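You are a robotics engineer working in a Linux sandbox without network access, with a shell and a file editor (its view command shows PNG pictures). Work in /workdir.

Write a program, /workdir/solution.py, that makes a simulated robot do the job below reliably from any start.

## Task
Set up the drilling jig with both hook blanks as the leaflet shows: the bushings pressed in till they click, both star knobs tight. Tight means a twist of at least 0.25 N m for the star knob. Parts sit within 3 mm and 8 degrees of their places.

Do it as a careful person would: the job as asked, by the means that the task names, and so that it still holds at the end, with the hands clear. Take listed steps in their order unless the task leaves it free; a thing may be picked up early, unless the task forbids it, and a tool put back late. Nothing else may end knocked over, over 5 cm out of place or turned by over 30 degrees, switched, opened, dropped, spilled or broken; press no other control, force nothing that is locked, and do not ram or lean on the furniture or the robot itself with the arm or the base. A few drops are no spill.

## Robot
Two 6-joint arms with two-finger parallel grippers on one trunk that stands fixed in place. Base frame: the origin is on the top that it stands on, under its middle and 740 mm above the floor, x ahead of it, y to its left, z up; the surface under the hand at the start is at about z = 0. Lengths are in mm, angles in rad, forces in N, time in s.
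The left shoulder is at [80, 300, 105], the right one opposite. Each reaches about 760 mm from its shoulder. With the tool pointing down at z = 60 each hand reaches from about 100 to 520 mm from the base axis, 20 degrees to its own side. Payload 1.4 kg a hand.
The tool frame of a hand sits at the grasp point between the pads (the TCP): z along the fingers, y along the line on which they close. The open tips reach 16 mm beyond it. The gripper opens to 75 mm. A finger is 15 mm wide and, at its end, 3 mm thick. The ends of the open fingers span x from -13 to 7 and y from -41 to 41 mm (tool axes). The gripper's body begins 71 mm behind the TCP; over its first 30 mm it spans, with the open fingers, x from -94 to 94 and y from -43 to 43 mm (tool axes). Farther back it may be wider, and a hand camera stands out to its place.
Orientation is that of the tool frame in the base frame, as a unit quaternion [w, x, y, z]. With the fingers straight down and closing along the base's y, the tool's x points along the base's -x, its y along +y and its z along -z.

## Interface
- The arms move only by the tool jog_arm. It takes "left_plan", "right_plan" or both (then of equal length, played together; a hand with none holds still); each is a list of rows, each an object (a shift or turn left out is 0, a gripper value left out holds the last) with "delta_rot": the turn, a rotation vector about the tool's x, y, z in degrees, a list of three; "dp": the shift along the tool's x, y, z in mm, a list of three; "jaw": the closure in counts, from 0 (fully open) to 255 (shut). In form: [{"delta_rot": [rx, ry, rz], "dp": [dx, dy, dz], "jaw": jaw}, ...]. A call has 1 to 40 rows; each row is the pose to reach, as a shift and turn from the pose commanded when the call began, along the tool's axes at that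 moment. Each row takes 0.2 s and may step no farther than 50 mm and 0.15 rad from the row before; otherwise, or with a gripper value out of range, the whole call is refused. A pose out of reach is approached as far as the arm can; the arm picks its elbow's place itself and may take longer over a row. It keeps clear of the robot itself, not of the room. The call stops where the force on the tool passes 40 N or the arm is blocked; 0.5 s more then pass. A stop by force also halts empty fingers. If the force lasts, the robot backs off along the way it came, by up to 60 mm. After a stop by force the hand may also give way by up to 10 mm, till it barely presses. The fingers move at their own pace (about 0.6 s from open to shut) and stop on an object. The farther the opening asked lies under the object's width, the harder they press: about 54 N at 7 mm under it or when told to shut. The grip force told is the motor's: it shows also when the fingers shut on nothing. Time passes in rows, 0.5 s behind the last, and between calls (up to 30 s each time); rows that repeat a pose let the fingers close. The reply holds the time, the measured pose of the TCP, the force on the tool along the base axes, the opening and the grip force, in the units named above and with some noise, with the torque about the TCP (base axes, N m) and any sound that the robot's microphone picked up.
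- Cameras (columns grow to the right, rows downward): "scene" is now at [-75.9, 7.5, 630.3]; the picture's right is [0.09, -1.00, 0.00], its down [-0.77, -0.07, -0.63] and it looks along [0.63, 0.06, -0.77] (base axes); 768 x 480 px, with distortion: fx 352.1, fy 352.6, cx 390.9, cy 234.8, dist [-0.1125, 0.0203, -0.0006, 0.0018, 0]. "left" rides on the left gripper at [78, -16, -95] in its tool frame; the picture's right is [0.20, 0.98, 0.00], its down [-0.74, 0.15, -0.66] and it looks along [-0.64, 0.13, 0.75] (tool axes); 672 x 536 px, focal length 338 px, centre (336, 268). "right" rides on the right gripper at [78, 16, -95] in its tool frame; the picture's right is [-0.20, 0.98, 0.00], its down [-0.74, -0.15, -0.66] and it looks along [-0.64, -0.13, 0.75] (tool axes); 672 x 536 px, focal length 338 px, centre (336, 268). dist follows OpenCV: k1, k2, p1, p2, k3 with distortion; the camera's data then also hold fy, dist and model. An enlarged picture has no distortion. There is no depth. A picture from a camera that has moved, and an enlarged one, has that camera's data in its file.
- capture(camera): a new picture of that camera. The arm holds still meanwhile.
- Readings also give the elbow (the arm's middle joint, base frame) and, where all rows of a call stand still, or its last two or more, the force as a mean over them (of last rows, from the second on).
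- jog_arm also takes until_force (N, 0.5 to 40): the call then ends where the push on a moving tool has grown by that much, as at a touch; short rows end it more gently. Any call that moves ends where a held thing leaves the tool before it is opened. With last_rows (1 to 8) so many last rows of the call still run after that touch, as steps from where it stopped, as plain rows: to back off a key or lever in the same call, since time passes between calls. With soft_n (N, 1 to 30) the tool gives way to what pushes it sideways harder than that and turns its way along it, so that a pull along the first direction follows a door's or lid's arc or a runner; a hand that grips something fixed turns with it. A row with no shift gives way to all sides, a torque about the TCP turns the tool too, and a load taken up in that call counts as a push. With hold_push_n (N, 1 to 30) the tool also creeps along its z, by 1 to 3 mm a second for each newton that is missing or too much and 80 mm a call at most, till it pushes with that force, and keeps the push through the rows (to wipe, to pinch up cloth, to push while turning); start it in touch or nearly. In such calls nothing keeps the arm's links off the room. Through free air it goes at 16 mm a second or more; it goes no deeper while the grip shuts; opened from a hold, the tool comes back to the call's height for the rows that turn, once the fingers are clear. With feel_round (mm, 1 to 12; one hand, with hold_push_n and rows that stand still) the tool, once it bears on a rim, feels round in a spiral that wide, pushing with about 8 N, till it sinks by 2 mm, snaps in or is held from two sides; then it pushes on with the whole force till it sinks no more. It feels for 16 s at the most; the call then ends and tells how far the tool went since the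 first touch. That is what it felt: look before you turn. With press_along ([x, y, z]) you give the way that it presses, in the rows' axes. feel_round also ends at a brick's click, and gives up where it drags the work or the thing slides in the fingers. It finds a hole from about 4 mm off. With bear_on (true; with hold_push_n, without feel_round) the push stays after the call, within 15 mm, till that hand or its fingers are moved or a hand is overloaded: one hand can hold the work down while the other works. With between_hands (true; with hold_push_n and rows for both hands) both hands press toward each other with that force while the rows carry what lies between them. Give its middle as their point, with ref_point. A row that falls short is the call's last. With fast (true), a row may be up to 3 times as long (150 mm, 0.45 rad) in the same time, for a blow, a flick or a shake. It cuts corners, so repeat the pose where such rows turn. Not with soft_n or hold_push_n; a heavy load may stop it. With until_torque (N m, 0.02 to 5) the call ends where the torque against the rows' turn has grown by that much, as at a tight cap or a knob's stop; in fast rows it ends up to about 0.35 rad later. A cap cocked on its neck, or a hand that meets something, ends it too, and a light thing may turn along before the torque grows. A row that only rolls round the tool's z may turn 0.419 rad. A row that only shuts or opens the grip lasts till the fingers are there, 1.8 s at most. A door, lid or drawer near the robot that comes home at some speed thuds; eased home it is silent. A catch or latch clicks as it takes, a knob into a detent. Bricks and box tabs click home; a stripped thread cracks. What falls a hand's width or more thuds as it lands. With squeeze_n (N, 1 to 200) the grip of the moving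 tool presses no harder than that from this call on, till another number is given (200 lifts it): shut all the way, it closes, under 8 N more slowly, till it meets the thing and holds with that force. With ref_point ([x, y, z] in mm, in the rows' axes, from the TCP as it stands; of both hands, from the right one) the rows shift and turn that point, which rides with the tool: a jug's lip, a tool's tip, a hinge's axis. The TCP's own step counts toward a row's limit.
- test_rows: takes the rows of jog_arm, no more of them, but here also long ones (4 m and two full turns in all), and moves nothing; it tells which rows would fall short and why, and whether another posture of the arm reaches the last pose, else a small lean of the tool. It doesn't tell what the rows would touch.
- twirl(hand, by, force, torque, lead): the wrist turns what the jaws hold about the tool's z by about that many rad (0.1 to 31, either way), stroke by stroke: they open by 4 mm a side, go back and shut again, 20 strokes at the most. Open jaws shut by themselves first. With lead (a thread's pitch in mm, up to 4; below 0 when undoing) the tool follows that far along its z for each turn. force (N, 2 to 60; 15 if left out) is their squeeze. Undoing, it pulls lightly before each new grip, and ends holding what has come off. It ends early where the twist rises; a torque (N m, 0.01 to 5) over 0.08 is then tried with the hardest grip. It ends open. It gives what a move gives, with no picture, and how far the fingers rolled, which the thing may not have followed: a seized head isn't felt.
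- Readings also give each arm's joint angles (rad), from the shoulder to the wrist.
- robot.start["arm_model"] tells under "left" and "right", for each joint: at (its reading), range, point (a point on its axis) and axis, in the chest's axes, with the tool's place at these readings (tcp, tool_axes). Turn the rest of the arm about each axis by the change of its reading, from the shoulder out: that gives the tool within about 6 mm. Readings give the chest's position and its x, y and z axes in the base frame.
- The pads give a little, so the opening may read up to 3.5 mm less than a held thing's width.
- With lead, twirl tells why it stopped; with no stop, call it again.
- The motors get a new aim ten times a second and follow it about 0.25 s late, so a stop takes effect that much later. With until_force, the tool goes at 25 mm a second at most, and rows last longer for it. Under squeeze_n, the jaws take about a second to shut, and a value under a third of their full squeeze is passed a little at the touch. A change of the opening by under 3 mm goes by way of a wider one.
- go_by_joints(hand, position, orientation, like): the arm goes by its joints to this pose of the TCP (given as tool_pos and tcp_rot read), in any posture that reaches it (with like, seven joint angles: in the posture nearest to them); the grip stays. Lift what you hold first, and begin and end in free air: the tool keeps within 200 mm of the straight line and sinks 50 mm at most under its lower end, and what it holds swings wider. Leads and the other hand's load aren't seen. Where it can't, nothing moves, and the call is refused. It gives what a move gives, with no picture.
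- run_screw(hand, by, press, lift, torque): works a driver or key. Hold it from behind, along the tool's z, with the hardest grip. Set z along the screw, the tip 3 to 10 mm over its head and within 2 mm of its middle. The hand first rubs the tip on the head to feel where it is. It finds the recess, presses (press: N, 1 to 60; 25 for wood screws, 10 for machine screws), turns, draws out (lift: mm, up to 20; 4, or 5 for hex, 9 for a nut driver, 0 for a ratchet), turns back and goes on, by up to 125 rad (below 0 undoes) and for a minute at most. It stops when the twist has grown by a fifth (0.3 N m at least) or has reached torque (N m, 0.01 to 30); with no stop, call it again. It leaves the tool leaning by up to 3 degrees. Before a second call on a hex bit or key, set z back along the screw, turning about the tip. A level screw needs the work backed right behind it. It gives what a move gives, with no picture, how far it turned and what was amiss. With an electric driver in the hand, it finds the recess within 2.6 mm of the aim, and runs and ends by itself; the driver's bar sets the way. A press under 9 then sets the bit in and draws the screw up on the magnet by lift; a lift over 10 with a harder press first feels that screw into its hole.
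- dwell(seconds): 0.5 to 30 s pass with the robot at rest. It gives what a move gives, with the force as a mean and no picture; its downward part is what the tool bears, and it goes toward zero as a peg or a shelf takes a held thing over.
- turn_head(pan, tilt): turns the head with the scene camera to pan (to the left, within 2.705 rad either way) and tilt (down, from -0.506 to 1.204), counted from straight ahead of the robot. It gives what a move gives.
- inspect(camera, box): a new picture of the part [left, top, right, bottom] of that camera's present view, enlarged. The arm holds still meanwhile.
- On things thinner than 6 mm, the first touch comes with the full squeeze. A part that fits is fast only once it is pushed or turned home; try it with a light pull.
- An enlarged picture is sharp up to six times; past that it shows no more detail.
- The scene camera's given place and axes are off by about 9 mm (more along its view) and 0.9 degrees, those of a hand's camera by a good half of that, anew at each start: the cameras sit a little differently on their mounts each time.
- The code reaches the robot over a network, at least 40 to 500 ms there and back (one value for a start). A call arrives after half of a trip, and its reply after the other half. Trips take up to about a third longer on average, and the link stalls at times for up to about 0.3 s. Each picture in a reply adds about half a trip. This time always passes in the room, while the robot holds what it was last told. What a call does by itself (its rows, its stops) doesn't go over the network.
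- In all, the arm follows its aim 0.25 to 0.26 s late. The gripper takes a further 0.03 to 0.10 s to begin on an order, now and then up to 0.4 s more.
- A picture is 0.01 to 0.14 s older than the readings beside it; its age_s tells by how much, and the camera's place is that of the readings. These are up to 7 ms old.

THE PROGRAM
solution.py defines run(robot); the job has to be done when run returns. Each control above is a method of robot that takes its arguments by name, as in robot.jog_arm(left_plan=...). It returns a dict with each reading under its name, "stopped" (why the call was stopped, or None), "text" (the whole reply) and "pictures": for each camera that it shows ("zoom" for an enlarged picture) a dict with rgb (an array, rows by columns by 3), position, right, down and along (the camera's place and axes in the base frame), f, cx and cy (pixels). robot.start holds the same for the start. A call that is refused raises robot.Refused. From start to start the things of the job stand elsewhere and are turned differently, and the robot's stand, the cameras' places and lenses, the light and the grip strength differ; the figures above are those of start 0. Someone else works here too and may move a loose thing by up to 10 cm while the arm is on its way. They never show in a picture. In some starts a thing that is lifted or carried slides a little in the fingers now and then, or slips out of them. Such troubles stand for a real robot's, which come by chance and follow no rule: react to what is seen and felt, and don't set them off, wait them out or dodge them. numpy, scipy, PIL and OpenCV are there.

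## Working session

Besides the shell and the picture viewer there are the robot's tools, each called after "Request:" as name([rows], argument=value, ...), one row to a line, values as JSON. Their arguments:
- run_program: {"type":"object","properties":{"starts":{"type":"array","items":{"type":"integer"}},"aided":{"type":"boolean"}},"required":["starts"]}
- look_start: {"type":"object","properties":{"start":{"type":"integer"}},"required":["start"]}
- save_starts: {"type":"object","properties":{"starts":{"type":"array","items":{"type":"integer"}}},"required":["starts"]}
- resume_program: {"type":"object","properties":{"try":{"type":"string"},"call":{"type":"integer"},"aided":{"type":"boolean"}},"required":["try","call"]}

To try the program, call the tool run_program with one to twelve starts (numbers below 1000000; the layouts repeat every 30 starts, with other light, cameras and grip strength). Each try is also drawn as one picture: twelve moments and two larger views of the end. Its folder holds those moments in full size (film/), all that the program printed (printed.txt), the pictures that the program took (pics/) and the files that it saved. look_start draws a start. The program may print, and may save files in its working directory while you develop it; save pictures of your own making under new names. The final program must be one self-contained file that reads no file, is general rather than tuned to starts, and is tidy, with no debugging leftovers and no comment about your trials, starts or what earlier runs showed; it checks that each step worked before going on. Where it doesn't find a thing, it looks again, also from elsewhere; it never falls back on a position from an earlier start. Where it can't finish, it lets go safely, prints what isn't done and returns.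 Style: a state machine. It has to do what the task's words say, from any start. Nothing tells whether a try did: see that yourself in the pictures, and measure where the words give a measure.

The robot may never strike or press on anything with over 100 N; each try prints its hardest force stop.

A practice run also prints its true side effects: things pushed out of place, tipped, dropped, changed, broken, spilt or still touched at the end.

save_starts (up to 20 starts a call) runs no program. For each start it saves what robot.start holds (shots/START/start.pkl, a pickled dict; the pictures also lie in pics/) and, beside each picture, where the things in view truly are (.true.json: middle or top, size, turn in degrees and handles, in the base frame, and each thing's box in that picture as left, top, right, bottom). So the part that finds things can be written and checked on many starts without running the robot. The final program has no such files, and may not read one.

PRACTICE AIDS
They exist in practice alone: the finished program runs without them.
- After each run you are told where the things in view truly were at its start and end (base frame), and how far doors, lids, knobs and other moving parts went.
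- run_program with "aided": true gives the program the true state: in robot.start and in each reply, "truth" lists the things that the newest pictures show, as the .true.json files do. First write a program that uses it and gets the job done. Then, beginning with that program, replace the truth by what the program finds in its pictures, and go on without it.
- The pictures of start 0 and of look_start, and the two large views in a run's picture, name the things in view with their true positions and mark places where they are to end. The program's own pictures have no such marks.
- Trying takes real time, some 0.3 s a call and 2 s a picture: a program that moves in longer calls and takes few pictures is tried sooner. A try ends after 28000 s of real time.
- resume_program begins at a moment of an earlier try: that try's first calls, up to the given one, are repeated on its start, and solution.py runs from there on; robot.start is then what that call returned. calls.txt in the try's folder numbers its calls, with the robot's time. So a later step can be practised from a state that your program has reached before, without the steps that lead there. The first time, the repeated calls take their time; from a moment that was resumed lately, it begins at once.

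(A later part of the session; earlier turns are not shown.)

```bash
cd /workdir; cat src/f_arm.py src/g_plan.py
```

```text
# ---------------------------------------------------------------------------
# The arms: their kinematics, the errors of their readings, and their moves
# ---------------------------------------------------------------------------

LOWER = np.array([-2.583, -1.536, 0.5, -1.536, 0.035, -2.059])
UPPER = np.array([3.019, 2.059, 3.054, 1.536, 3.107, 2.059])
PARKED = np.array([0, -0.35, 1.9, 0, 90 * DEG, 0])
UPPER_ARM, FOREARM, FOREARM_RISE, KNUCKLE = 264.0, 245.0, 60.0, 74.0
WRIST_TO_TOOL = shift(-44, 0, -166.3) @ turn(Y, 180 * DEG)
FOREARM_POINTS = lattice((100, -40, -10), (285, 40, 95), 60)
KNUCKLE_POINTS = lattice((-40, -40, -105), (40, 40, 0), 55)
# The robot keeps these spheres of the hand (centre, radius) off these upright axes (x, y, top).
HAND_SPHERES = np.array([(-35, 0, -56, 137), (91, -17, -86, 76)], float)
TRUNK_AXES = np.array([(60, 300, 75), (60, -300, 75), (0, 0, 50)], float)
ROW_SHIFT, ROW_TURN = 44.0, 0.132

# Margins (sideways, below) for the fingertips, the fingers and all that is bulkier.
TIGHT = ((2, 0.8), (4, 2.5), (8, 5))
EASY = ((6, 0.8), (10, 5), (20, 14))
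WIDE = ((14, 14), (14, 14), (20, 16))


def links(side, q):
    """The frames of the upper arm, forearm, knuckle and tool, from the arm's pedestal."""
    q = np.moveaxis(q, -1, 0)
    shoulder = turn(Z, -side * q[0]) @ shift(20) @ turn(Y, q[1])
    elbow = shoulder @ shift(z=UPPER_ARM) @ turn(Y, q[2] - 90 * DEG)
    knuckle = elbow @ shift(FOREARM, 0, FOREARM_RISE) @ turn(Y, q[3] - 90 * DEG)
    wrist = knuckle @ shift(z=-KNUCKLE) @ turn(X, side * (q[4] - 90 * DEG)) @ turn(Z, side * q[5])
    return shoulder, elbow, knuckle, wrist @ WRIST_TO_TOOL


def joints_for(side, tool):
    """The inverse of links; a pose that is too far gives an elbow beyond its limit."""
    wrist = tool @ inv(WRIST_TO_TOOL)
    x, y, z = np.moveaxis(wrist[..., :3, 3], -1, 0)
    swing = np.arctan2(y, x)
    M = turn(Z, -swing) @ wrist
    pitch, spin = np.arctan2(M[..., 0, 2], M[..., 2, 2]), np.arctan2(M[..., 1, 0], M[..., 1, 1])
    roll = -np.arcsin(np.clip(M[..., 1, 2], -1, 1))
    out, up = np.hypot(x, y) - 20 + KNUCKLE * np.sin(pitch), z + KNUCKLE * np.cos(pitch)
    fore = math.hypot(FOREARM, FOREARM_RISE)
    bend = np.arccos(np.clip((out ** 2 + up ** 2 - UPPER_ARM ** 2 - fore ** 2) / (2 * UPPER_ARM * fore), -1, 1))
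    lift = np.arctan2(out, up) - np.arctan2(fore * np.sin(bend), UPPER_ARM + fore * np.cos(bend))
    elbow = bend + math.atan2(FOREARM_RISE, FOREARM)
    return np.stack([-side * swing, lift, elbow, pitch + math.pi - lift - elbow, 90 * DEG + side * roll, side * spin], -1)


def slack(q):
    """How far the tightest joint is from its limit."""
    return np.minimum(q - LOWER, UPPER - q).min(-1)


def withdrawn(tool, rise):
    """The tool raised between its own pads, so that they slide past what they flank."""
    way = UP - tool[:3, 1] * tool[2, 1]
    return pose(way * rise / way[2]) @ tool


class Link:
    """Calls the robot and keeps its latest readings."""

    def __init__(self, robot):
        self.robot, self.readings, self.clicks = robot, dict(robot.start), 0

    def call(self, control, **arguments):
        try:
            reply = getattr(self.robot, control)(**arguments)
        except self.robot.Refused as refusal:
            raise Trouble(f'{control} was refused: {refusal}') from refusal
        self.readings.update(reply)
        self.clicks += any(sound in str(reply.get('heard')) for sound in ('snap', 'click'))
        return reply

    def capture(self, camera):
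        return self.call('capture', camera=camera)['pictures'][camera]

    def enlarge(self, camera, box):
        return self.call('inspect', camera=camera, box=[int(edge) for edge in box])['pictures']['zoom']


class Kinematics:
    """Where an arm's tool truly is, learnt from what its camera sees.

    The errors are a shift and a tilt of the pedestal and an offset of each joint.
    """

    DOUBT = np.r_[15, 15, 12, np.array([1.2, 1.2, 1.2, 0.5, 0.5, 2.8, 2.8, 2.8]) * DEG]
    SCATTER = np.repeat([0.7, 0.2 * DEG], 3)

    def __init__(self, side, site):
        self.side, self.site = side, site
        self.errors, self.covariance = np.zeros(11), np.diag(self.DOUBT ** 2)
        self.sightings = []

    def frames(self, q, errors=None):
        errors = self.errors if errors is None else errors
        return [self._pedestal(errors) @ T for T in links(self.side, q + errors[5:])]

    def joints(self, tool):
        return joints_for(self.side, inv(self._pedestal(self.errors)) @ tool) - self.errors[5:]

    def doubt(self, q):
        """The standard error of the tool's pose, in mm and degrees."""
        rates = self._rates(q[None], self.frames(q[None])[-1])[1][0]
        return np.sqrt(np.diag(rates @ self.covariance @ rates.T) + 2 * self.SCATTER ** 2) / np.repeat([1, DEG], 3)

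    def learn(self, q, tool, information):
        weight = information @ inv(np.eye(6) + np.diag(self.SCATTER ** 2) @ information)
        self.sightings = [s for s in self.sightings if np.abs(s[0] - q).max() > 0.08] + [(q, tool, weight)]
        joints, tools, weights = map(np.array, zip(*self.sightings))
        for attempt in range(5):
            misses, rates = self._rates(joints, tools)
            outlying = np.einsum('ni,nij,nj->n', misses, weights, misses) / 20 if attempt > 1 else np.zeros(len(joints))
            trusted = weights / (1 + outlying)[:, None, None]
            self.covariance = inv(np.einsum('nia,nij,njb->ab', rates, trusted, rates) + np.diag(self.DOUBT ** -2))
            slope = np.einsum('nia,nij,nj->a', rates, trusted, misses) + self.errors / self.DOUBT ** 2
            self.errors = self.errors - self.covariance @ slope

    def _pedestal(self, errors):
        return self.site @ pose(errors[:3], rot_matrix((*errors[3:5], 0)))

    def _rates(self, joints, tools):
        def misses(errors):
            T = self.frames(joints, errors)[-1]
            return np.hstack([T[:, :3, 3] - tools[:, :3, 3], rot_vector(T @ inv(tools))])

        now = misses(self.errors)
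        return now, np.stack([(misses(self.errors + 1e-5 * step) - now) / 1e-5 for step in np.eye(11)], -1)


class Arm:
    def __init__(self, link, name, side):
        self.link, self.name, self.side = link, name, side
        self.stand = shift(60, 300 * side, 105)
        self.model = Kinematics(side, self.stand)
        right, along = np.array([0.2028 * side, 0.9792, 0]), np.array([-0.643, 0.1332 * side, 0.7542])
        axes = Rotation.from_matrix(np.stack([right, np.cross(along, right), along], 1)).as_matrix()
        self.mount = pose((78, -16 * side, -95), axes)
        self.trim = np.eye(4)       # what the latest picture adds to the model, near where it was taken
        self.held, self.hold = None, None
        self.mishaps = []           # poses of the tool at which something went wrong

    # State

    @property
    def reading(self):
        rotation = Rotation.from_quat(np.roll(self.link.readings[f'{self.name}_tcp_rot'], -1)).as_matrix()
        return inv(self.stand) @ pose(self.link.readings[f'{self.name}_tool_pos'], rotation)

    @property
    def joints(self):
        return joints_for(self.side, self.reading)

    @property
    def tool(self):
        return self.model.frames(self.joints)[-1] @ self.trim

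    @property
    def width(self):
        return self.link.readings[f'{self.name}_gripper_width']

    @property
    def twist(self):
        return abs(self.link.readings[f'{self.name}_torque'][Z])

    def solve(self, tool):
        return self.model.joints(tool @ inv(self.trim))

    def sighted(self, tool, information):
        self.model.learn(self.joints, tool, information)
        self.trim = inv(self.model.frames(self.joints)[-1]) @ tool

    def hand_bodies(self):
        fingers = {f'finger {s}': (FINGERS[s, s == self.side], self.tool @ shift(y=s * self.width / 2)) for s in BOTH}
        return {**fingers, 'finger root': (PALM, self.tool)}

    def limb_bodies(self):
        return {f'{self.name} limb {k}': body for k, body in enumerate(zip(LIMBS, self.model.frames(self.joints)))}

    def room(self, terrain, q, opening, margins, load=None):
        """By how much the arm clears the terrain and the robot's own body in each of these postures."""
        _, elbow, knuckle, tool = self.model.frames(q)
        tool = tool @ self.trim
        groups = [*zip([tool] * 3, hand_points(self.side, opening), margins),
                  (elbow, FOREARM_POINTS, margins[2]), (knuckle, KNUCKLE_POINTS, margins[2])]
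        if load is not None:
            groups.append((tool, load, margins[0]))
        rooms = [terrain.room(apply(T, points), *margin) for T, points, margin in groups]
        return np.min([*rooms, self.body_room(q) - margins[2][0]], 0)

    def body_room(self, q):
        """How far the hand is from where the robot would hold it back from its trunk."""
        centres = apply(self.stand @ links(self.side, q)[-1], HAND_SPHERES[:, :3] * (1, self.side, 1))[..., None, :]
        aside, over = norm(centres[..., :2] - TRUNK_AXES[:, :2], axis=-1), np.maximum(centres[..., Z] - TRUNK_AXES[:, Z], 0)
        return (np.hypot(aside, over) - HAND_SPHERES[:, 3:]).min((-1, -2))

    # Moves

    def jog(self, postures, jaw=None, may_touch=False, **guards):
        """Run through the postures, one row each. Tells whether the call was stopped."""
        while len(postures):
            steps = inv(self.reading) @ links(self.side, np.asarray(postures[:40]))[-1]
            count = np.argmax(np.r_[gap(steps, np.eye(4))[1] > 2.9, True])
            rows = [{'dp': T[:3, 3].tolist(), 'delta_rot': (rot_vector(T) / DEG).tolist()} for T in steps[:count]]
            if jaw is not None:
                rows[0]['jaw'] = round(255 * (1 - jaw / FULL_OPENING))
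            reply = self.link.call('jog_arm', **{f'{self.name}_plan': rows}, **guards)
            if self.held:
                self.held.pose = self.tool @ self.hold
            if 'out of reach' in reply['text']:
                raise Trouble(f'the {self.name} arm fell short')
            if reply['stopped']:
                if not may_touch:
                    raise Trouble(f'the {self.name} arm was stopped: {reply["stopped"]}')
                return True
            postures = postures[count:]
        return False

    def glide(self, *goals, pace=30.0, **options):
        """Move the tool in straight lines, by at most so many mm a row."""
        tools = [self.tool]
        for goal in goals:
            distance, angle = gap(tools[-1], goal)
            tools.extend(between(tools[-1], goal, max(1, math.ceil(max(distance / pace, angle / 0.1)))))
        postures = self.solve(np.array(tools[1:]))
        if slack(postures).min() < min(0.012, slack(self.joints) - 0.005):
            raise NoWay(f'the {self.name} arm cannot reach there')
        return self.jog(postures, **options)

    def rise(self, height, **options):
        """Raise the tool between its own pads, leaning it no more than the joints' limits ask."""
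        goal = withdrawn(self.tool, height)
        leans = sorted(lattice((-0.4, -0.4, -0.08), (0.4, 0.4, 0.08), 0.04), key=norm)
        goals = (about(goal[:3, 3], lean) @ goal for lean in leans)
        self.glide(next((T for T in goals if slack(self.solve(T)) > 0.03), goal), **options)

    def settle(self, goal, within=0.4):
        """Make up for what friction has kept the arm short of its goal."""
        distance, angle = gap(self.tool, goal)
        if distance > within or angle > within * DEG:
            self.glide(goal)

    def press(self, force, postures):
        """Bear straight down while running through the postures."""
        self.jog(postures, may_touch=True, hold_push_n=force, press_along=(-self.tool[2, :3]).tolist())

    def spiral(self, centre, radius, rounds):
        """Postures that circle in to a pose. They leave each joint in the middle of its friction and backlash."""
        offsets = np.linspace(radius, 0.5, 6 * rounds)[:, None] * np.tile(circle(1, count=6), (rounds, 1))
        return self.solve(np.array([*(shift(*offset) @ centre for offset in offsets), centre]))

    def set_jaw(self, opening, **options):
        self.jog([self.joints], jaw=opening, **options)

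    def above(self, tool, rise):
        postures = self.postures_above(tool, rise)
        if not len(postures):
            raise NoWay(f'the {self.name} arm cannot reach there')
        return postures[0]

    def postures_above(self, tool, rise):
        """Reachable postures that much higher than the pose, the least changed first."""
        inward = (self.model.site[:3, 3] - tool[:3, 3]) * (1, 1, 0)
        inward /= norm(inward)
        changes = sorted(((lean, pull) for lean in (0, 8, 16, 24, 34, 46, -12, -24) for pull in (0, 30, 80, -40)),
                         key=lambda change: abs(change[0]) / 10 + abs(change[1]) / 20)
        q = self.solve(np.array([about(tool[:3, 3], np.cross(UP, inward) * lean * DEG, inward * pull + UP * rise) @ tool
                                 for lean, pull in changes]))
        return q[(slack(q) > 0.06) & (self.body_room(q) > 8)]

    def travel(self, goal, terrain, jaw=None):
        """Go to a posture, over whatever lies on the way."""
        opening = max(self.width, jaw or 0)
        load = apply(self.hold, self.held.kind.bulk) if self.held else None

        def room(a, b, margins):
            return self.room(terrain, np.linspace(a, b, 2 + int(np.abs(a - b).max() / 0.015)), opening, margins, load)

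        def ways_up(q):
            tool, ways = self.model.frames(q)[-1] @ self.trim, [q]
            floor = min(room(q, q, TIGHT)[0], 0) - 0.5
            for height in (110, 135, 165, 200, 250, 300):
                if height > tool[2, 3] + 10:
                    ways += [via for via in self.postures_above(tool, height - tool[2, 3])[:6] if room(q, via, TIGHT).min() > floor][:2]
            return ways

        start = self.joints
        ends = ways_up(goal)
        routes = [(start, up, *corner, down, goal) for up in ways_up(start) for down in ends
                  for corner in ([], [np.r_[down[0], up[1:]]], [np.r_[up[0], down[1:]]])]
        for route in sorted(routes, key=lambda way: np.sum(np.abs(np.diff(way, axis=0)).max(1) ** 0.9)):
            if all(room(a, b, WIDE).min() > 0 for a, b in zip(route[1:-2], route[2:-1])):
                return self.follow(route[1:], jaw=jaw)
        raise NoWay(f'the {self.name} arm finds no clear way')

    def follow(self, route, **options):
        """Move the joints evenly from each posture of the route to the next."""
        postures = [self.joints]
        for q in route:
            tools = links(self.side, np.linspace(postures[-1], q, 21))[-1]
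            distance, angle = gap(tools[:-1], tools[1:])
            count = math.ceil(20 * max(distance.max() / ROW_SHIFT, angle.max() / ROW_TURN) - 0.01)
            postures.extend(np.linspace(postures[-1], q, count + 1)[1:])
        if np.abs(route[-1] - postures[0]).max() > 0.3:
            self.trim = np.eye(4)
        self.jog(postures[1:] or postures, **options)


# ---------------------------------------------------------------------------
# Planning: which arm takes a part by which grip, and where it is put down on
# the way if no single grip brings it to its seat
# ---------------------------------------------------------------------------

@dataclass
class Transfer:
    arm: Arm
    grip: Grip
    pick: np.ndarray    # poses of the tool
    put: np.ndarray
    final: bool
    cost: float


class Planner:
    RELAY_COST = 12.0

    def __init__(self, world, arms, part, seat):
        self.arms, self.part, self.kind = arms, part, part.kind
        self.terrain = world.terrain(without=part)
        self.tools = np.array([grip.tool for grip in self.kind.grips])
        self.costs = np.array([grip.cost for grip in self.kind.grips])
        self.openings = np.array([grip.opening for grip in self.kind.grips])
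        fit = np.array([grip.pinch.seats and -grip.tool[2, 2] > math.cos(31 * DEG) for grip in self.kind.grips])
        costs, self.puts = self.holds(shift(z=seat.let_go) @ world.seat_pose(seat), seat.entry + 6 - seat.let_go)
        self.onward = np.where(fit, costs, math.inf)
        self.final = np.isfinite(self.onward)
        self.has_relays = False

    def holds(self, T, rise=None):
        """For each arm and grip: what it costs to hold the part at T and a little higher, and the tool's pose."""
        rise = rise or self.kind.clearance(T)
        tools = (T @ self.kind.twins)[:, None] @ self.tools
        steep, askew = -tools[..., 2, 2], np.abs(tools[..., 2, 1])
        upright = np.where((steep > 0.6) & (askew < 0.55), self.costs + 9 * (1 - steep) + 12 * askew ** 2, math.inf)
        costs = np.array([upright] * len(self.arms))
        for arm, cost in zip(self.arms, costs):
            for opening in np.unique(self.openings):
                live = np.isfinite(cost) & (self.openings == opening)
                cost[live] += self.strain(arm, tools[live], rise, opening)
        twin, grips = costs.argmin(1), np.arange(len(self.tools))
        return costs.min(1), tools[twin, grips]

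    def strain(self, arm, tools, rise, opening):
        q = arm.solve(tools)
        higher = arm.solve(shift(z=rise) @ tools)
        free = np.minimum(slack(q), slack(higher)) * (arm.body_room(higher) > 8)
        cost = np.where(free > 0.07, 3 * np.maximum(1 - free / 0.3, 0) ** 2 + 0.05 * np.abs(q[:, 5]), math.inf)
        for mishap in arm.mishaps:
            distance, angle = gap(tools, mishap)
            cost += 8 * np.exp(-(distance / 40) ** 2 - (angle / (20 * DEG)) ** 2)
        for margins, penalty in ((TIGHT, math.inf), (EASY, 2.0)):
            live = np.isfinite(cost)
            cost[live] += np.where(arm.room(self.terrain, q[live], opening, margins) < 0, penalty, 0)
        return cost

    def resting_places(self):
        """Poses on free, level ground in which the part would stay."""
        upright = self.part.pose[2, 2] > 0.3
        for x, y in lattice((-220, -330), (80, 330), 55):
            for number, rest in enumerate(self.kind.rests[:1] if upright else self.kind.rests):
                for yaw in [0] if self.kind.round and number == 0 else range(0, 360, 30):
                    T = shift(x, y) @ turn(Z, yaw * DEG) @ rest
                    under = apply(T, self.kind.bulk * 1.2)
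                    ground = self.terrain.height(under).min()
                    if ground < BOARD_TOP + 1 and self.terrain.height(under, 14).max() < ground + 1:
                        yield shift(z=ground - self.kind.lowest(T)) @ T

    def add_relays(self):
        """Work back from the seat, through the resting places, to the cost of going on with each grip."""
        self.has_relays = True
        holds = [self.holds(T) for T in self.resting_places()]
        if not holds:
            return
        picks, tools = map(np.array, zip(*holds))
        # A part that is let go a little askew still falls into its resting pose.
        index = np.arange(len(self.tools)).reshape(-1, len(LEANS))
        near = np.array([np.roll(index, steps, 1).ravel() for steps in (0, 1, -1, 2, -2)])
        options = picks[:, :, near] + np.array([0, 2, 2, 4, 4])[:, None]
        puts, leaned = options.min(2), near[options.argmin(2), np.arange(len(self.tools))]
        for _ in range(3):
            totals = puts + (picks + self.onward).min((1, 2))[:, None, None] + self.RELAY_COST
            for arm, grip in np.argwhere(totals.min(0) < self.onward):
                place = totals[:, arm, grip].argmin()
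                self.onward[arm, grip], self.final[arm, grip] = totals[place, arm, grip], False
                self.puts[arm, grip] = tools[place, arm, leaned[place, arm, grip]]

    def transfer(self, earlier=None, loyalty=0.0):
        """The best next transfer, if there is any. Changing an earlier choice costs up to the loyalty."""
        while True:
            costs, picks = self.holds(self.part.pose)
            costs = costs + self.onward
            if earlier:
                same = np.array([arm is earlier.arm for arm in self.arms])[:, None]
                costs = costs + loyalty * np.where(same, np.minimum(gap(picks, earlier.pick)[1], 0.6), 1)
            if costs.min() < self.RELAY_COST + 2 or self.has_relays:
                break
            self.add_relays()
        best = np.unravel_index(costs.argmin(), costs.shape)
        if not np.isfinite(costs[best]):
            return None
        return Transfer(self.arms[best[0]], self.kind.grips[best[1]], picks[best], self.puts[best],
                        bool(self.final[best]), costs[best])

    def way_out(self, transfer):
        """The transfer, changed so that it ends with the held part put down nearby, or where it came from."""
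        arm, kind = transfer.arm, self.kind
        tools = np.array([T @ kind.twins @ inv(arm.hold) for T in self.resting_places()]).reshape(-1, 4, 4)
        tools = tools[tools[:, 2, 2] < -0.5]
        distance, angle = gap(tools, arm.tool)
        costs = self.strain(arm, shift(z=2) @ tools, 30, transfer.grip.opening) + distance / 100 + angle
        put = tools[costs.argmin()] if np.isfinite(costs).any() else transfer.pick
        return Transfer(arm, transfer.grip, transfer.pick, put, False, 0.0)


STROKE_STEP = 7.5 * DEG
KNOB_OPENING = 54.0


def plan_stroke(arms, terrain, knob):
    """The arm and the grips, in the knob's frame, of the longest clockwise stroke. Earlier arms are preferred."""
    yaws = turn(Z, -np.arange(96) * STROKE_STEP)
    best, merit = None, 3
    for rank, arm in enumerate(arms):
        for grip in (grip for grip in KNOB.grips if grip.cost == 0 and -grip.tool[2, 2] > 0.9):
            q = arm.solve(knob @ yaws @ grip.tool)
            free = (slack(q) > 0.08) & (arm.room(terrain, q, KNOB_OPENING, EASY) > 0)
            for start, end in np.flatnonzero(np.diff(np.r_[0, free, 0])).reshape(-1, 2):
                worth = end - start - 8 * rank - 30 * abs(grip.tool[2, 0])
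                if worth > merit:
                    best, merit = (arm, (yaws @ grip.tool)[start:end]), worth
    if not best:
        raise Trouble('no arm can turn the knob')
    return best
```

```bash
cd /workdir; cat src/h_find.py src/i_sight.py
```

```text
# ---------------------------------------------------------------------------
# Finding things whose place is not yet known
# ---------------------------------------------------------------------------

LARGE_SURFACES = [MATERIALS.index(name) for name in ('table', 'board', 'base')]
SCREENS = [MATERIALS.index(name) for name in ('unknown', 'robot', 'finger', 'paper')]


def find_board(view):
    """The rough pose of the board, from its green top."""
    redness = cv2.blur(tones(view.rgb)[..., 1], (3, 3))
    green = cv2.morphologyEx((redness < np.median(redness) - 0.11).astype(np.uint8), cv2.MORPH_OPEN, np.ones((3, 3)))
    outlines = cv2.findContours(green, cv2.RETR_EXTERNAL, cv2.CHAIN_APPROX_SIMPLE)[0]
    if not outlines:
        raise Trouble('the build board is not in view')
    points = view.on_plane(max(outlines, key=cv2.contourArea)[:, 0], BOARD_TOP)
    middle, _, angle = cv2.minAreaRect(points[:, :2].astype(np.float32))
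    return shift(*middle) @ turn(Z, ((angle + 45) % 90 - 45) * DEG)


def find_leaflet(view, bodies):
    """The pose of the leaflet, which stands somewhere behind the board."""
    guesses = [shift(167, y) for y in range(-160, 161, 40)]
    fits = [align([view], {**bodies, 'leaflet': (LEAFLET, T)}, ['leaflet'], T[:3, 3], (8, 16, 0.1, 0.1, 0.1, 3))
            for T in guesses]
    fit, guess = max(zip(fits, guesses), key=lambda pair: pair[0].support)
    if fit.support < 0.6:
        raise Trouble('the leaflet is not in view')
    return fit.move @ guess


def evened_tones(view, material):
    """The tones of a view, less its colour cast and the slow changes of light across it."""
    tone = tones(view.rgb)
    v, u = np.nonzero(np.isin(material[::6, ::6], LARGE_SURFACES))
    if len(u) < 200:
        return tone
    excess = tone[6 * v, 6 * u] - COLOURS[material[6 * v, 6 * u], :3]
    tone, excess = tone - np.median(excess, 0), excess - np.median(excess, 0)

    def powers(u, v):
        u, v = np.broadcast_arrays(2 * u / view.width - 1, 2 * v / view.height - 1)
        return np.stack([u * 0 + 1, u, v, u * u, u * v, v * v], -1).astype(np.float32)

    terms, light = powers(6 * u, 6 * v), np.zeros((6, 3))
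    for _ in range(4):
        weight = 1 / (1 + np.sum(((excess - terms @ light) / (0.12, 0.05, 0.05)) ** 2, 1, keepdims=True)) ** 2
        light = np.linalg.solve(terms.T @ (weight * terms) + 10 * np.eye(6), terms.T @ (weight * excess))
    return tone - powers(np.arange(view.width), np.arange(view.height)[:, None]) @ light.astype(np.float32)


@dataclass
class Find:
    pose: np.ndarray
    score: float        # how sure it is that there is such a part
    merit: float        # how well this attitude explains the picture


class Finder:
    """Finds the loose parts of one kind that a view shows in front of the given bodies."""

    def __init__(self, view, kind, bodies, terrain):
        self.view, self.kind, self.bodies, self.terrain = view, kind, bodies, terrain
        drawing = Drawing(view, bodies)
        material = drawing.materials[drawing.face]
        tone = evened_tones(view, material)
        play = np.ones((2 * round(2 * view.f * np.median(drawing.nearness)) + 3,) * 2, np.uint8)
        rivals = 0.3 * np.max([likeness(tone, MATERIALS.index(other.material)) for other in KINDS if other is not kind], 0)
        for number in np.setdiff1d(material, SCREENS):
            near = cv2.dilate((material == number).astype(np.uint8), play) > 0
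            rivals[near] = np.maximum(rivals[near], likeness(tone[near], number))
        self.open = cv2.dilate(np.isin(material, SCREENS).astype(np.uint8), play) == 0
        # From -1 to 1 for each pixel: whether it suits the part rather than anything else that may be there.
        odds = (likeness(tone, MATERIALS.index(kind.material)) + 0.02) / (rivals + 0.02)
        self.clues = (np.clip(np.log(odds), -1, 1) * self.open).astype(np.float32)

    def finds(self, expected=None, within=math.inf):
        """All the parts in view, or within reach of an expected pose, the surest first."""
        blobs = cv2.morphologyEx((self.clues > 0.4).astype(np.uint8), cv2.MORPH_OPEN, np.ones((3, 3)))
        _, labels, stats, middles = cv2.connectedComponentsWithStats(blobs)
        finds = []
        for k in 1 + np.argsort(-stats[1:, cv2.CC_STAT_AREA])[:8]:
            place = self.ground(middles[k])
            area = stats[k, cv2.CC_STAT_AREA] * (self.view.project(place)[1] / self.view.f) ** 2
            fresh = all(norm(find.pose[:3, 3] - place) > 0.8 * self.kind.radius for find in finds)
            if fresh and area > 0.12 * self.kind.area and (expected is None or norm(place - expected[:3, 3]) < within):
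                guesses = self.guesses(place) + ([] if expected is None else [expected])
                tries = [self.fitted(T @ spin, labels == k) for T in guesses for spin in self.kind.spins]
                finds.append(max(tries, key=lambda find: find.merit * (1.1 if self.agree(find.pose, expected) else 1)))
        return sorted(finds, key=lambda find: -find.score)

    def agree(self, T, expected):
        return expected is not None and gap(self.kind.nearest_twin(expected, T), T)[1] < 20 * DEG

    def ground(self, uv):
        """The middle of a part that lies on the terrain behind a pixel."""
        levels = np.arange(70.0, -1, -1)
        points = np.array([self.view.on_plane(uv, z + self.kind.size[Z] / 2) for z in levels])
        return points[np.argmax((levels <= self.terrain.height(points, -6) + 0.5) | (levels == 0))]

    def guesses(self, place, count=6):
        """The few unlike poses near a place whose silhouettes cover the most clues."""
        view, kind = self.view, self.kind
        middle, depth = view.project(place)
        reach = 1.25 * kind.radius * view.f / depth
        scale, half = min(30 / reach, 1.0), round(min(30, reach))
        warp = np.column_stack([np.eye(2) * scale, 2 * half - middle * scale])
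        patch = cv2.warpAffine(cv2.blur(self.clues, (int(1 / scale) | 1,) * 2), warp, (4 * half, 4 * half))
        ranked = []
        for attitude, odds in kind.attitudes:
            T = shift(*view.on_plane(middle, place[Z] - kind.size[Z] / 2 - kind.lowest(attitude))) @ attitude
            silhouette = np.zeros((2 * half, 2 * half), np.float32)
            for mark in kind.marks:
                uv = (view.project(apply(T, mark))[0] - middle) * scale + half
                cv2.fillConvexPoly(silhouette, cv2.convexHull((16 * uv).astype(np.int32)), 1, shift=4)
            _, covered, _, spot = cv2.minMaxLoc(cv2.matchTemplate(patch, silhouette, cv2.TM_CCORR))
            T[:3, 3] = view.on_plane(middle + (np.array(spot) - half) / scale, T[2, 3])
            ranked.append((covered * odds, T))
        ranked = [T for _, T in sorted(ranked, key=lambda pair: -pair[0])]
        guesses = [T for side in BOTH for T in [T for T in ranked if side * T[2, 2] > 0.999][:1]]
        for T in ranked:
            if len(guesses) < count and all(gap(kind.nearest_twin(other, T), T)[1] > 35 * DEG for other in guesses):
                guesses.append(T)
        return guesses

    def fitted(self, T, blob):
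        """The pose near T in which the part's edges meet the picture's, and how well it covers its blob."""
        kind = self.kind
        sigma = (3, 3, 2, 0.05, 1.5, 2) if kind.long else (2, 2, 2, 10, 10, 7)
        fit = align([self.view], {**self.bodies, 'part': (kind.shape, T)}, ['part'], T[:3, 3], sigma, T[:3, :3])
        T = fit.move @ T
        drawing = Drawing(self.view, {'part': (kind.shape, T)})
        drawn = (drawing.materials == MATERIALS.index(kind.material))[drawing.face] & self.open
        agreement = np.sum(self.clues[drawn] + 1) / 2 / max(np.sum(drawn | blob), 1)
        score = fit.support * agreement
        merit = math.sqrt(score) * self.resemblance(drawing, T, drawn | blob) * (1 if abs(T[2, 2]) > 0.98 else 0.93)
        return Find(self.rested(T), score, merit)

    def resemblance(self, drawing, T, region):
        """How well all edges of the drawn part, the inner ones too, correlate with the picture's in a region."""
        edges = Edges(drawing, {'part': (self.kind.shape, T)}, ['part'], 1)
        blur = max(0.45 * self.view.f / self.view.project(T[:3, 3])[1], 1.0)
        left, top, width, height = cv2.boundingRect(cv2.dilate(region.astype(np.uint8), np.ones((9, 9), np.uint8)))
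        if not len(edges.uv) or not width:
            return 0.0
        box = np.s_[top:top + height, left:left + width]
        down, across = np.gradient(cv2.GaussianBlur(tones(self.view.rgb[box]), (0, 0), 0.4 * blur), axis=(0, 1))
        slope = (across + 1j * down) * blur
        seen = np.sum(slope ** 2, -1) / (np.sum(np.abs(slope) ** 2, -1) + 0.01)
        drawn = np.zeros(self.open.shape, complex)
        u, v = np.round(edges.uv).astype(int).T
        drawn[v, u] = (edges.normal @ (1, 1j)) ** 2
        inside = (cv2.dilate(region[box].astype(np.uint8), np.ones((5, 5), np.uint8)) & self.open[box])[..., None]
        a, b = (cv2.GaussianBlur(np.dstack([field.real, field.imag]), (0, 0), k * blur) * inside for field, k in ((seen, 0.5), (drawn[box], 0.9)))
        return max(np.sum(a * b) / (norm(a) * norm(b) + 1e-9), 0.0)

    def rested(self, T):
        """Level a pose that is nearly level, and slide it along its line of sight till it rests on the terrain."""
        for axis in [Z] if self.kind.round else [Y, Z]:
            tilt = turn_onto(T[:3, axis], UP * np.sign(T[2, axis]))
            if norm(tilt) < (10 if self.kind.round else 2 if self.kind.long else 5) * DEG:
                T = about(T[:3, 3], tilt) @ T
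        sight = T[:3, 3] - self.view.pose[:3, 3]
        moves = np.arange(-15, 15, 0.25)[:, None] * sight / sight[2]
        room = self.terrain.room(apply(T, self.kind.shape.points[::3]) + moves[:, None], -2, 0)
        return shift(*moves[np.argmin(np.abs(room))]) @ T


# ---------------------------------------------------------------------------
# Looking
# ---------------------------------------------------------------------------

SCENE_SIZE = (768, 480)
SURE = 0.42     # the least score or support with which a thing counts as seen
BACKLASH = (2.5, 2.5, 2, 0.55, 0.55, 0.55)    # the least doubt of a hand's pose, in mm and degrees


class Sight:
    """Takes pictures and keeps the world and the arms' models true to them."""

    def __init__(self, link, world, arms):
        self.link, self.world, self.arms = link, world, arms
        self.wide = {}      # the latest whole view of each camera
        self.phantoms = []  # places where a closer look showed no part

    def bodies(self, arm=None, without=None):
        """All that an arm's camera, or else the scene camera, may show."""
        robot = {name: body for other in self.arms if other is not arm for name, body in other.limb_bodies().items()}
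        if arm and arm.held:
            arm.held.pose = arm.tool @ arm.hold
        return {**self.world.bodies(without), **robot, **(arm.hand_bodies() if arm else {})}

    def closer(self, camera, point, radius):
        """An enlarged picture of what lies within the radius of a point."""
        view = self.wide[camera]
        middle, depth = view.project(point)
        size = np.array([view.width, view.height])
        half = size / 2 * np.clip(2 * radius * view.f / depth / view.height, 1 / 6, 1)
        middle = np.clip(middle, half, size - half)
        return View(self.link.enlarge(camera, (*(middle - half), *(middle + half))), view.pose)

    # The scene camera; the arms must be parked

    def locate_board(self, pan, tilt):
        """Fix the scene camera, the robot and the leaflet in the frame of the board."""
        self.link.call('turn_head', pan=pan, tilt=tilt)
        picture = self.link.enlarge('scene', (0, 0, *SCENE_SIZE))
        axes = Rotation.from_matrix(np.stack([picture['right'], picture['down'], picture['along']], 1))
        given = pose(picture['position'], axes.as_matrix())
        view = self.wide['scene'] = View(picture, given)
        view.pose = inv(find_board(view)) @ given
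        fit = align([view], World().bodies(), ['board', 'fittings', 'base'], (0, 0, 0), (10, 10, 10, 1, 1, 1.5), riders=['table'])
        if fit.support < 0.5:
            raise Trouble('the build board is not in view')
        view.pose = inv(fit.move) @ view.pose
        facing = turn(Z, heading(view.pose @ inv(given)))
        robot = pose((view.pose[:3, 3] - apply(facing, given[:3, 3])) * (1, 1, 0)) @ facing
        self.world.add('post', POST, robot)
        for arm in self.arms:
            arm.model.site = robot @ arm.stand
            self.world.add(f'{arm.name} pedestal', PEDESTAL, arm.model.site)
        self.world.add('leaflet', LEAFLET, find_leaflet(view, self.bodies(without=self.world.things.get('leaflet'))))

    def survey(self):
        """Find the loose parts anew. A part that was seen before and is hidden now is kept."""
        world = self.world
        ahead = apply(world.things['post'].pose, (310, 0, 0))[X]
        views = [self.closer('scene', np.array([ahead, y, BOARD_TOP]), 215) for y in (320, 0, -320)]
        earlier = world.loose()
        for part in earlier:
            world.remove(part)
        for kind in KINDS:
            self.take_stock(views, kind)
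        for part in earlier:
            self.admit(part.kind, part.pose)

    def take_stock(self, views, kind, arm=None):
        """Add the missing parts of a kind that the views show."""
        if len(self.world.loose(kind)) < self.world.wanted(kind):
            bodies, terrain = self.bodies(arm), self.world.terrain()
            finds = [find for view in views for find in Finder(view, kind, bodies, terrain).finds()]
            for find in finds:
                find.score -= 0.12 * sum(norm(find.pose[:3, 3] - place) < 25 for place in self.phantoms)
            for find in sorted(finds, key=lambda find: -find.score):
                if find.score > SURE:
                    self.admit(kind, find.pose)

    def admit(self, kind, T):
        known = self.world.loose(kind)
        if len(known) < self.world.wanted(kind) and all(gap(part.pose, T)[0] > kind.size[Y] for part in known):
            self.world.add_part(kind, T)

    # The cameras on the hands

    def capture(self, arm):
        self.wide[arm.name] = View(self.link.capture(arm.name), arm.tool @ arm.mount)
        return self.wide[arm.name]

    def close_up(self, arm, thing, margin=12):
        self.wide[arm.name].pose = arm.tool @ arm.mount
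        return self.closer(arm.name, thing.pose[:3, 3], thing.kind.radius + margin)

    def locate_fingers(self, arm):
        """Find out how the camera sits on its hand."""
        view, bodies = self.capture(arm), arm.hand_bodies()
        fit = align([view], bodies, ['finger 1', 'finger -1'], view.pose[:3, 3], (5, 5, 5, 0.3, 0.3, 0.3), riders=bodies)
        if fit.support < 0.5:
            raise Trouble(f'the {arm.name} camera does not show its fingers')
        arm.mount = inv(fit.move @ arm.tool) @ view.pose

    def register(self, arm, view, doubt):
        """The fit of the board and the jig in a view from the hand, if it can be trusted."""
        fit = align([view], self.bodies(arm), self.world.landmarks(), arm.tool[:3, 3], doubt,
                    riders=self.world.bodies(without=arm.held))
        return fit if fit.support > (0.6 if doubt[0] > 4 else SURE) and fit.count > 80 else None

    def look(self, arm):
        """A picture from the hand, with the hand located by the board and the jig in it."""
        view = self.capture(arm)
        fit = self.register(arm, view, np.clip(arm.model.doubt(arm.joints), BACKLASH, (12, 12, 10, 3.5, 3.5, 3.5)))
        if fit:
            arm.sighted(inv(fit.move) @ arm.tool, fit.information)
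            view.pose = arm.tool @ arm.mount
        return view

    def locate(self, arm, part):
        """Find a loose part from the hand that hovers near it; it may have been moved."""
        def find(view, within):
            finder = Finder(view, part.kind, self.bodies(arm, without=part), self.world.terrain(without=part))
            finds = [find for find in finder.finds(part.pose, within) if find.score > 0.7 * SURE]
            part.pose = finds[0].pose if finds else part.pose
            return bool(finds)

        view = self.look(arm)
        if part.kind.long:
            seen = self.refit(arm, view, part, (3, 3, 0.3, 0.1, 0.2, 1.5), part.pose[:3, :3])
        else:
            find(view, 140)
            view = self.close_up(arm, part, 20)
            seen = find(view, part.kind.radius + 8) or self.refit(arm, view, part, (2, 2, 2, 5, 5, 4), least=0.7)
        if not seen:
            self.phantoms.append(part.pose[:3, 3])
            self.world.remove(part)
            raise Trouble(f'the {part.kind.name} is not where it was seen')

    def refit(self, arm, view, thing, sigma, axes=np.eye(3), riders=(), spins=(np.eye(4),), least=SURE):
        """Move a thing to where the view shows it, if it does; it may have made any of the spins."""
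        bodies, names = self.bodies(arm), [rider.name for rider in riders]
        fit, spin = max(((align([view], {**bodies, thing.name: (thing.shape, thing.pose @ spin)}, [thing.name],
                                thing.pose[:3, 3], sigma, axes, names), spin) for spin in spins), key=lambda pair: pair[0].support)
        if fit.support > least:
            thing.pose = thing.pose @ spin
            for moved in (thing, *riders):
                moved.pose = fit.move @ moved.pose
            if thing is arm.held:
                arm.hold = inv(arm.tool) @ thing.pose
        return fit.support > least

    def check_hold(self, arm):
        """Find out how the part lies in the fingers."""
        view = self.close_up(arm, arm.held)
        for _ in range(4):
            before = arm.hold
            if not any(self.refit(arm, view, arm.held, sigma, arm.tool[:3, :3])
                       for sigma in ((2, 0.6, 1.5, 2, 3, 1.5), (6, 1, 5, 4, 12, 3))):
                raise Trouble(f'the {arm.held.kind.name} is not seen in the fingers')
            if gap(before, arm.hold)[0] < 0.8:
                break

    def borne_pose(self, arm):
        """Where the held part is while it bears on something, so that the arm yields unseen by its readings."""
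        view = self.capture(arm)
        fit = self.register(arm, view, BACKLASH)
        self.refit(arm, view, arm.held, (0.7, 0.3, 0.7, 1, 2, 0.5), arm.tool[:3, :3])
        return (inv(fit.move) if fit else np.eye(4)) @ arm.held.pose
```

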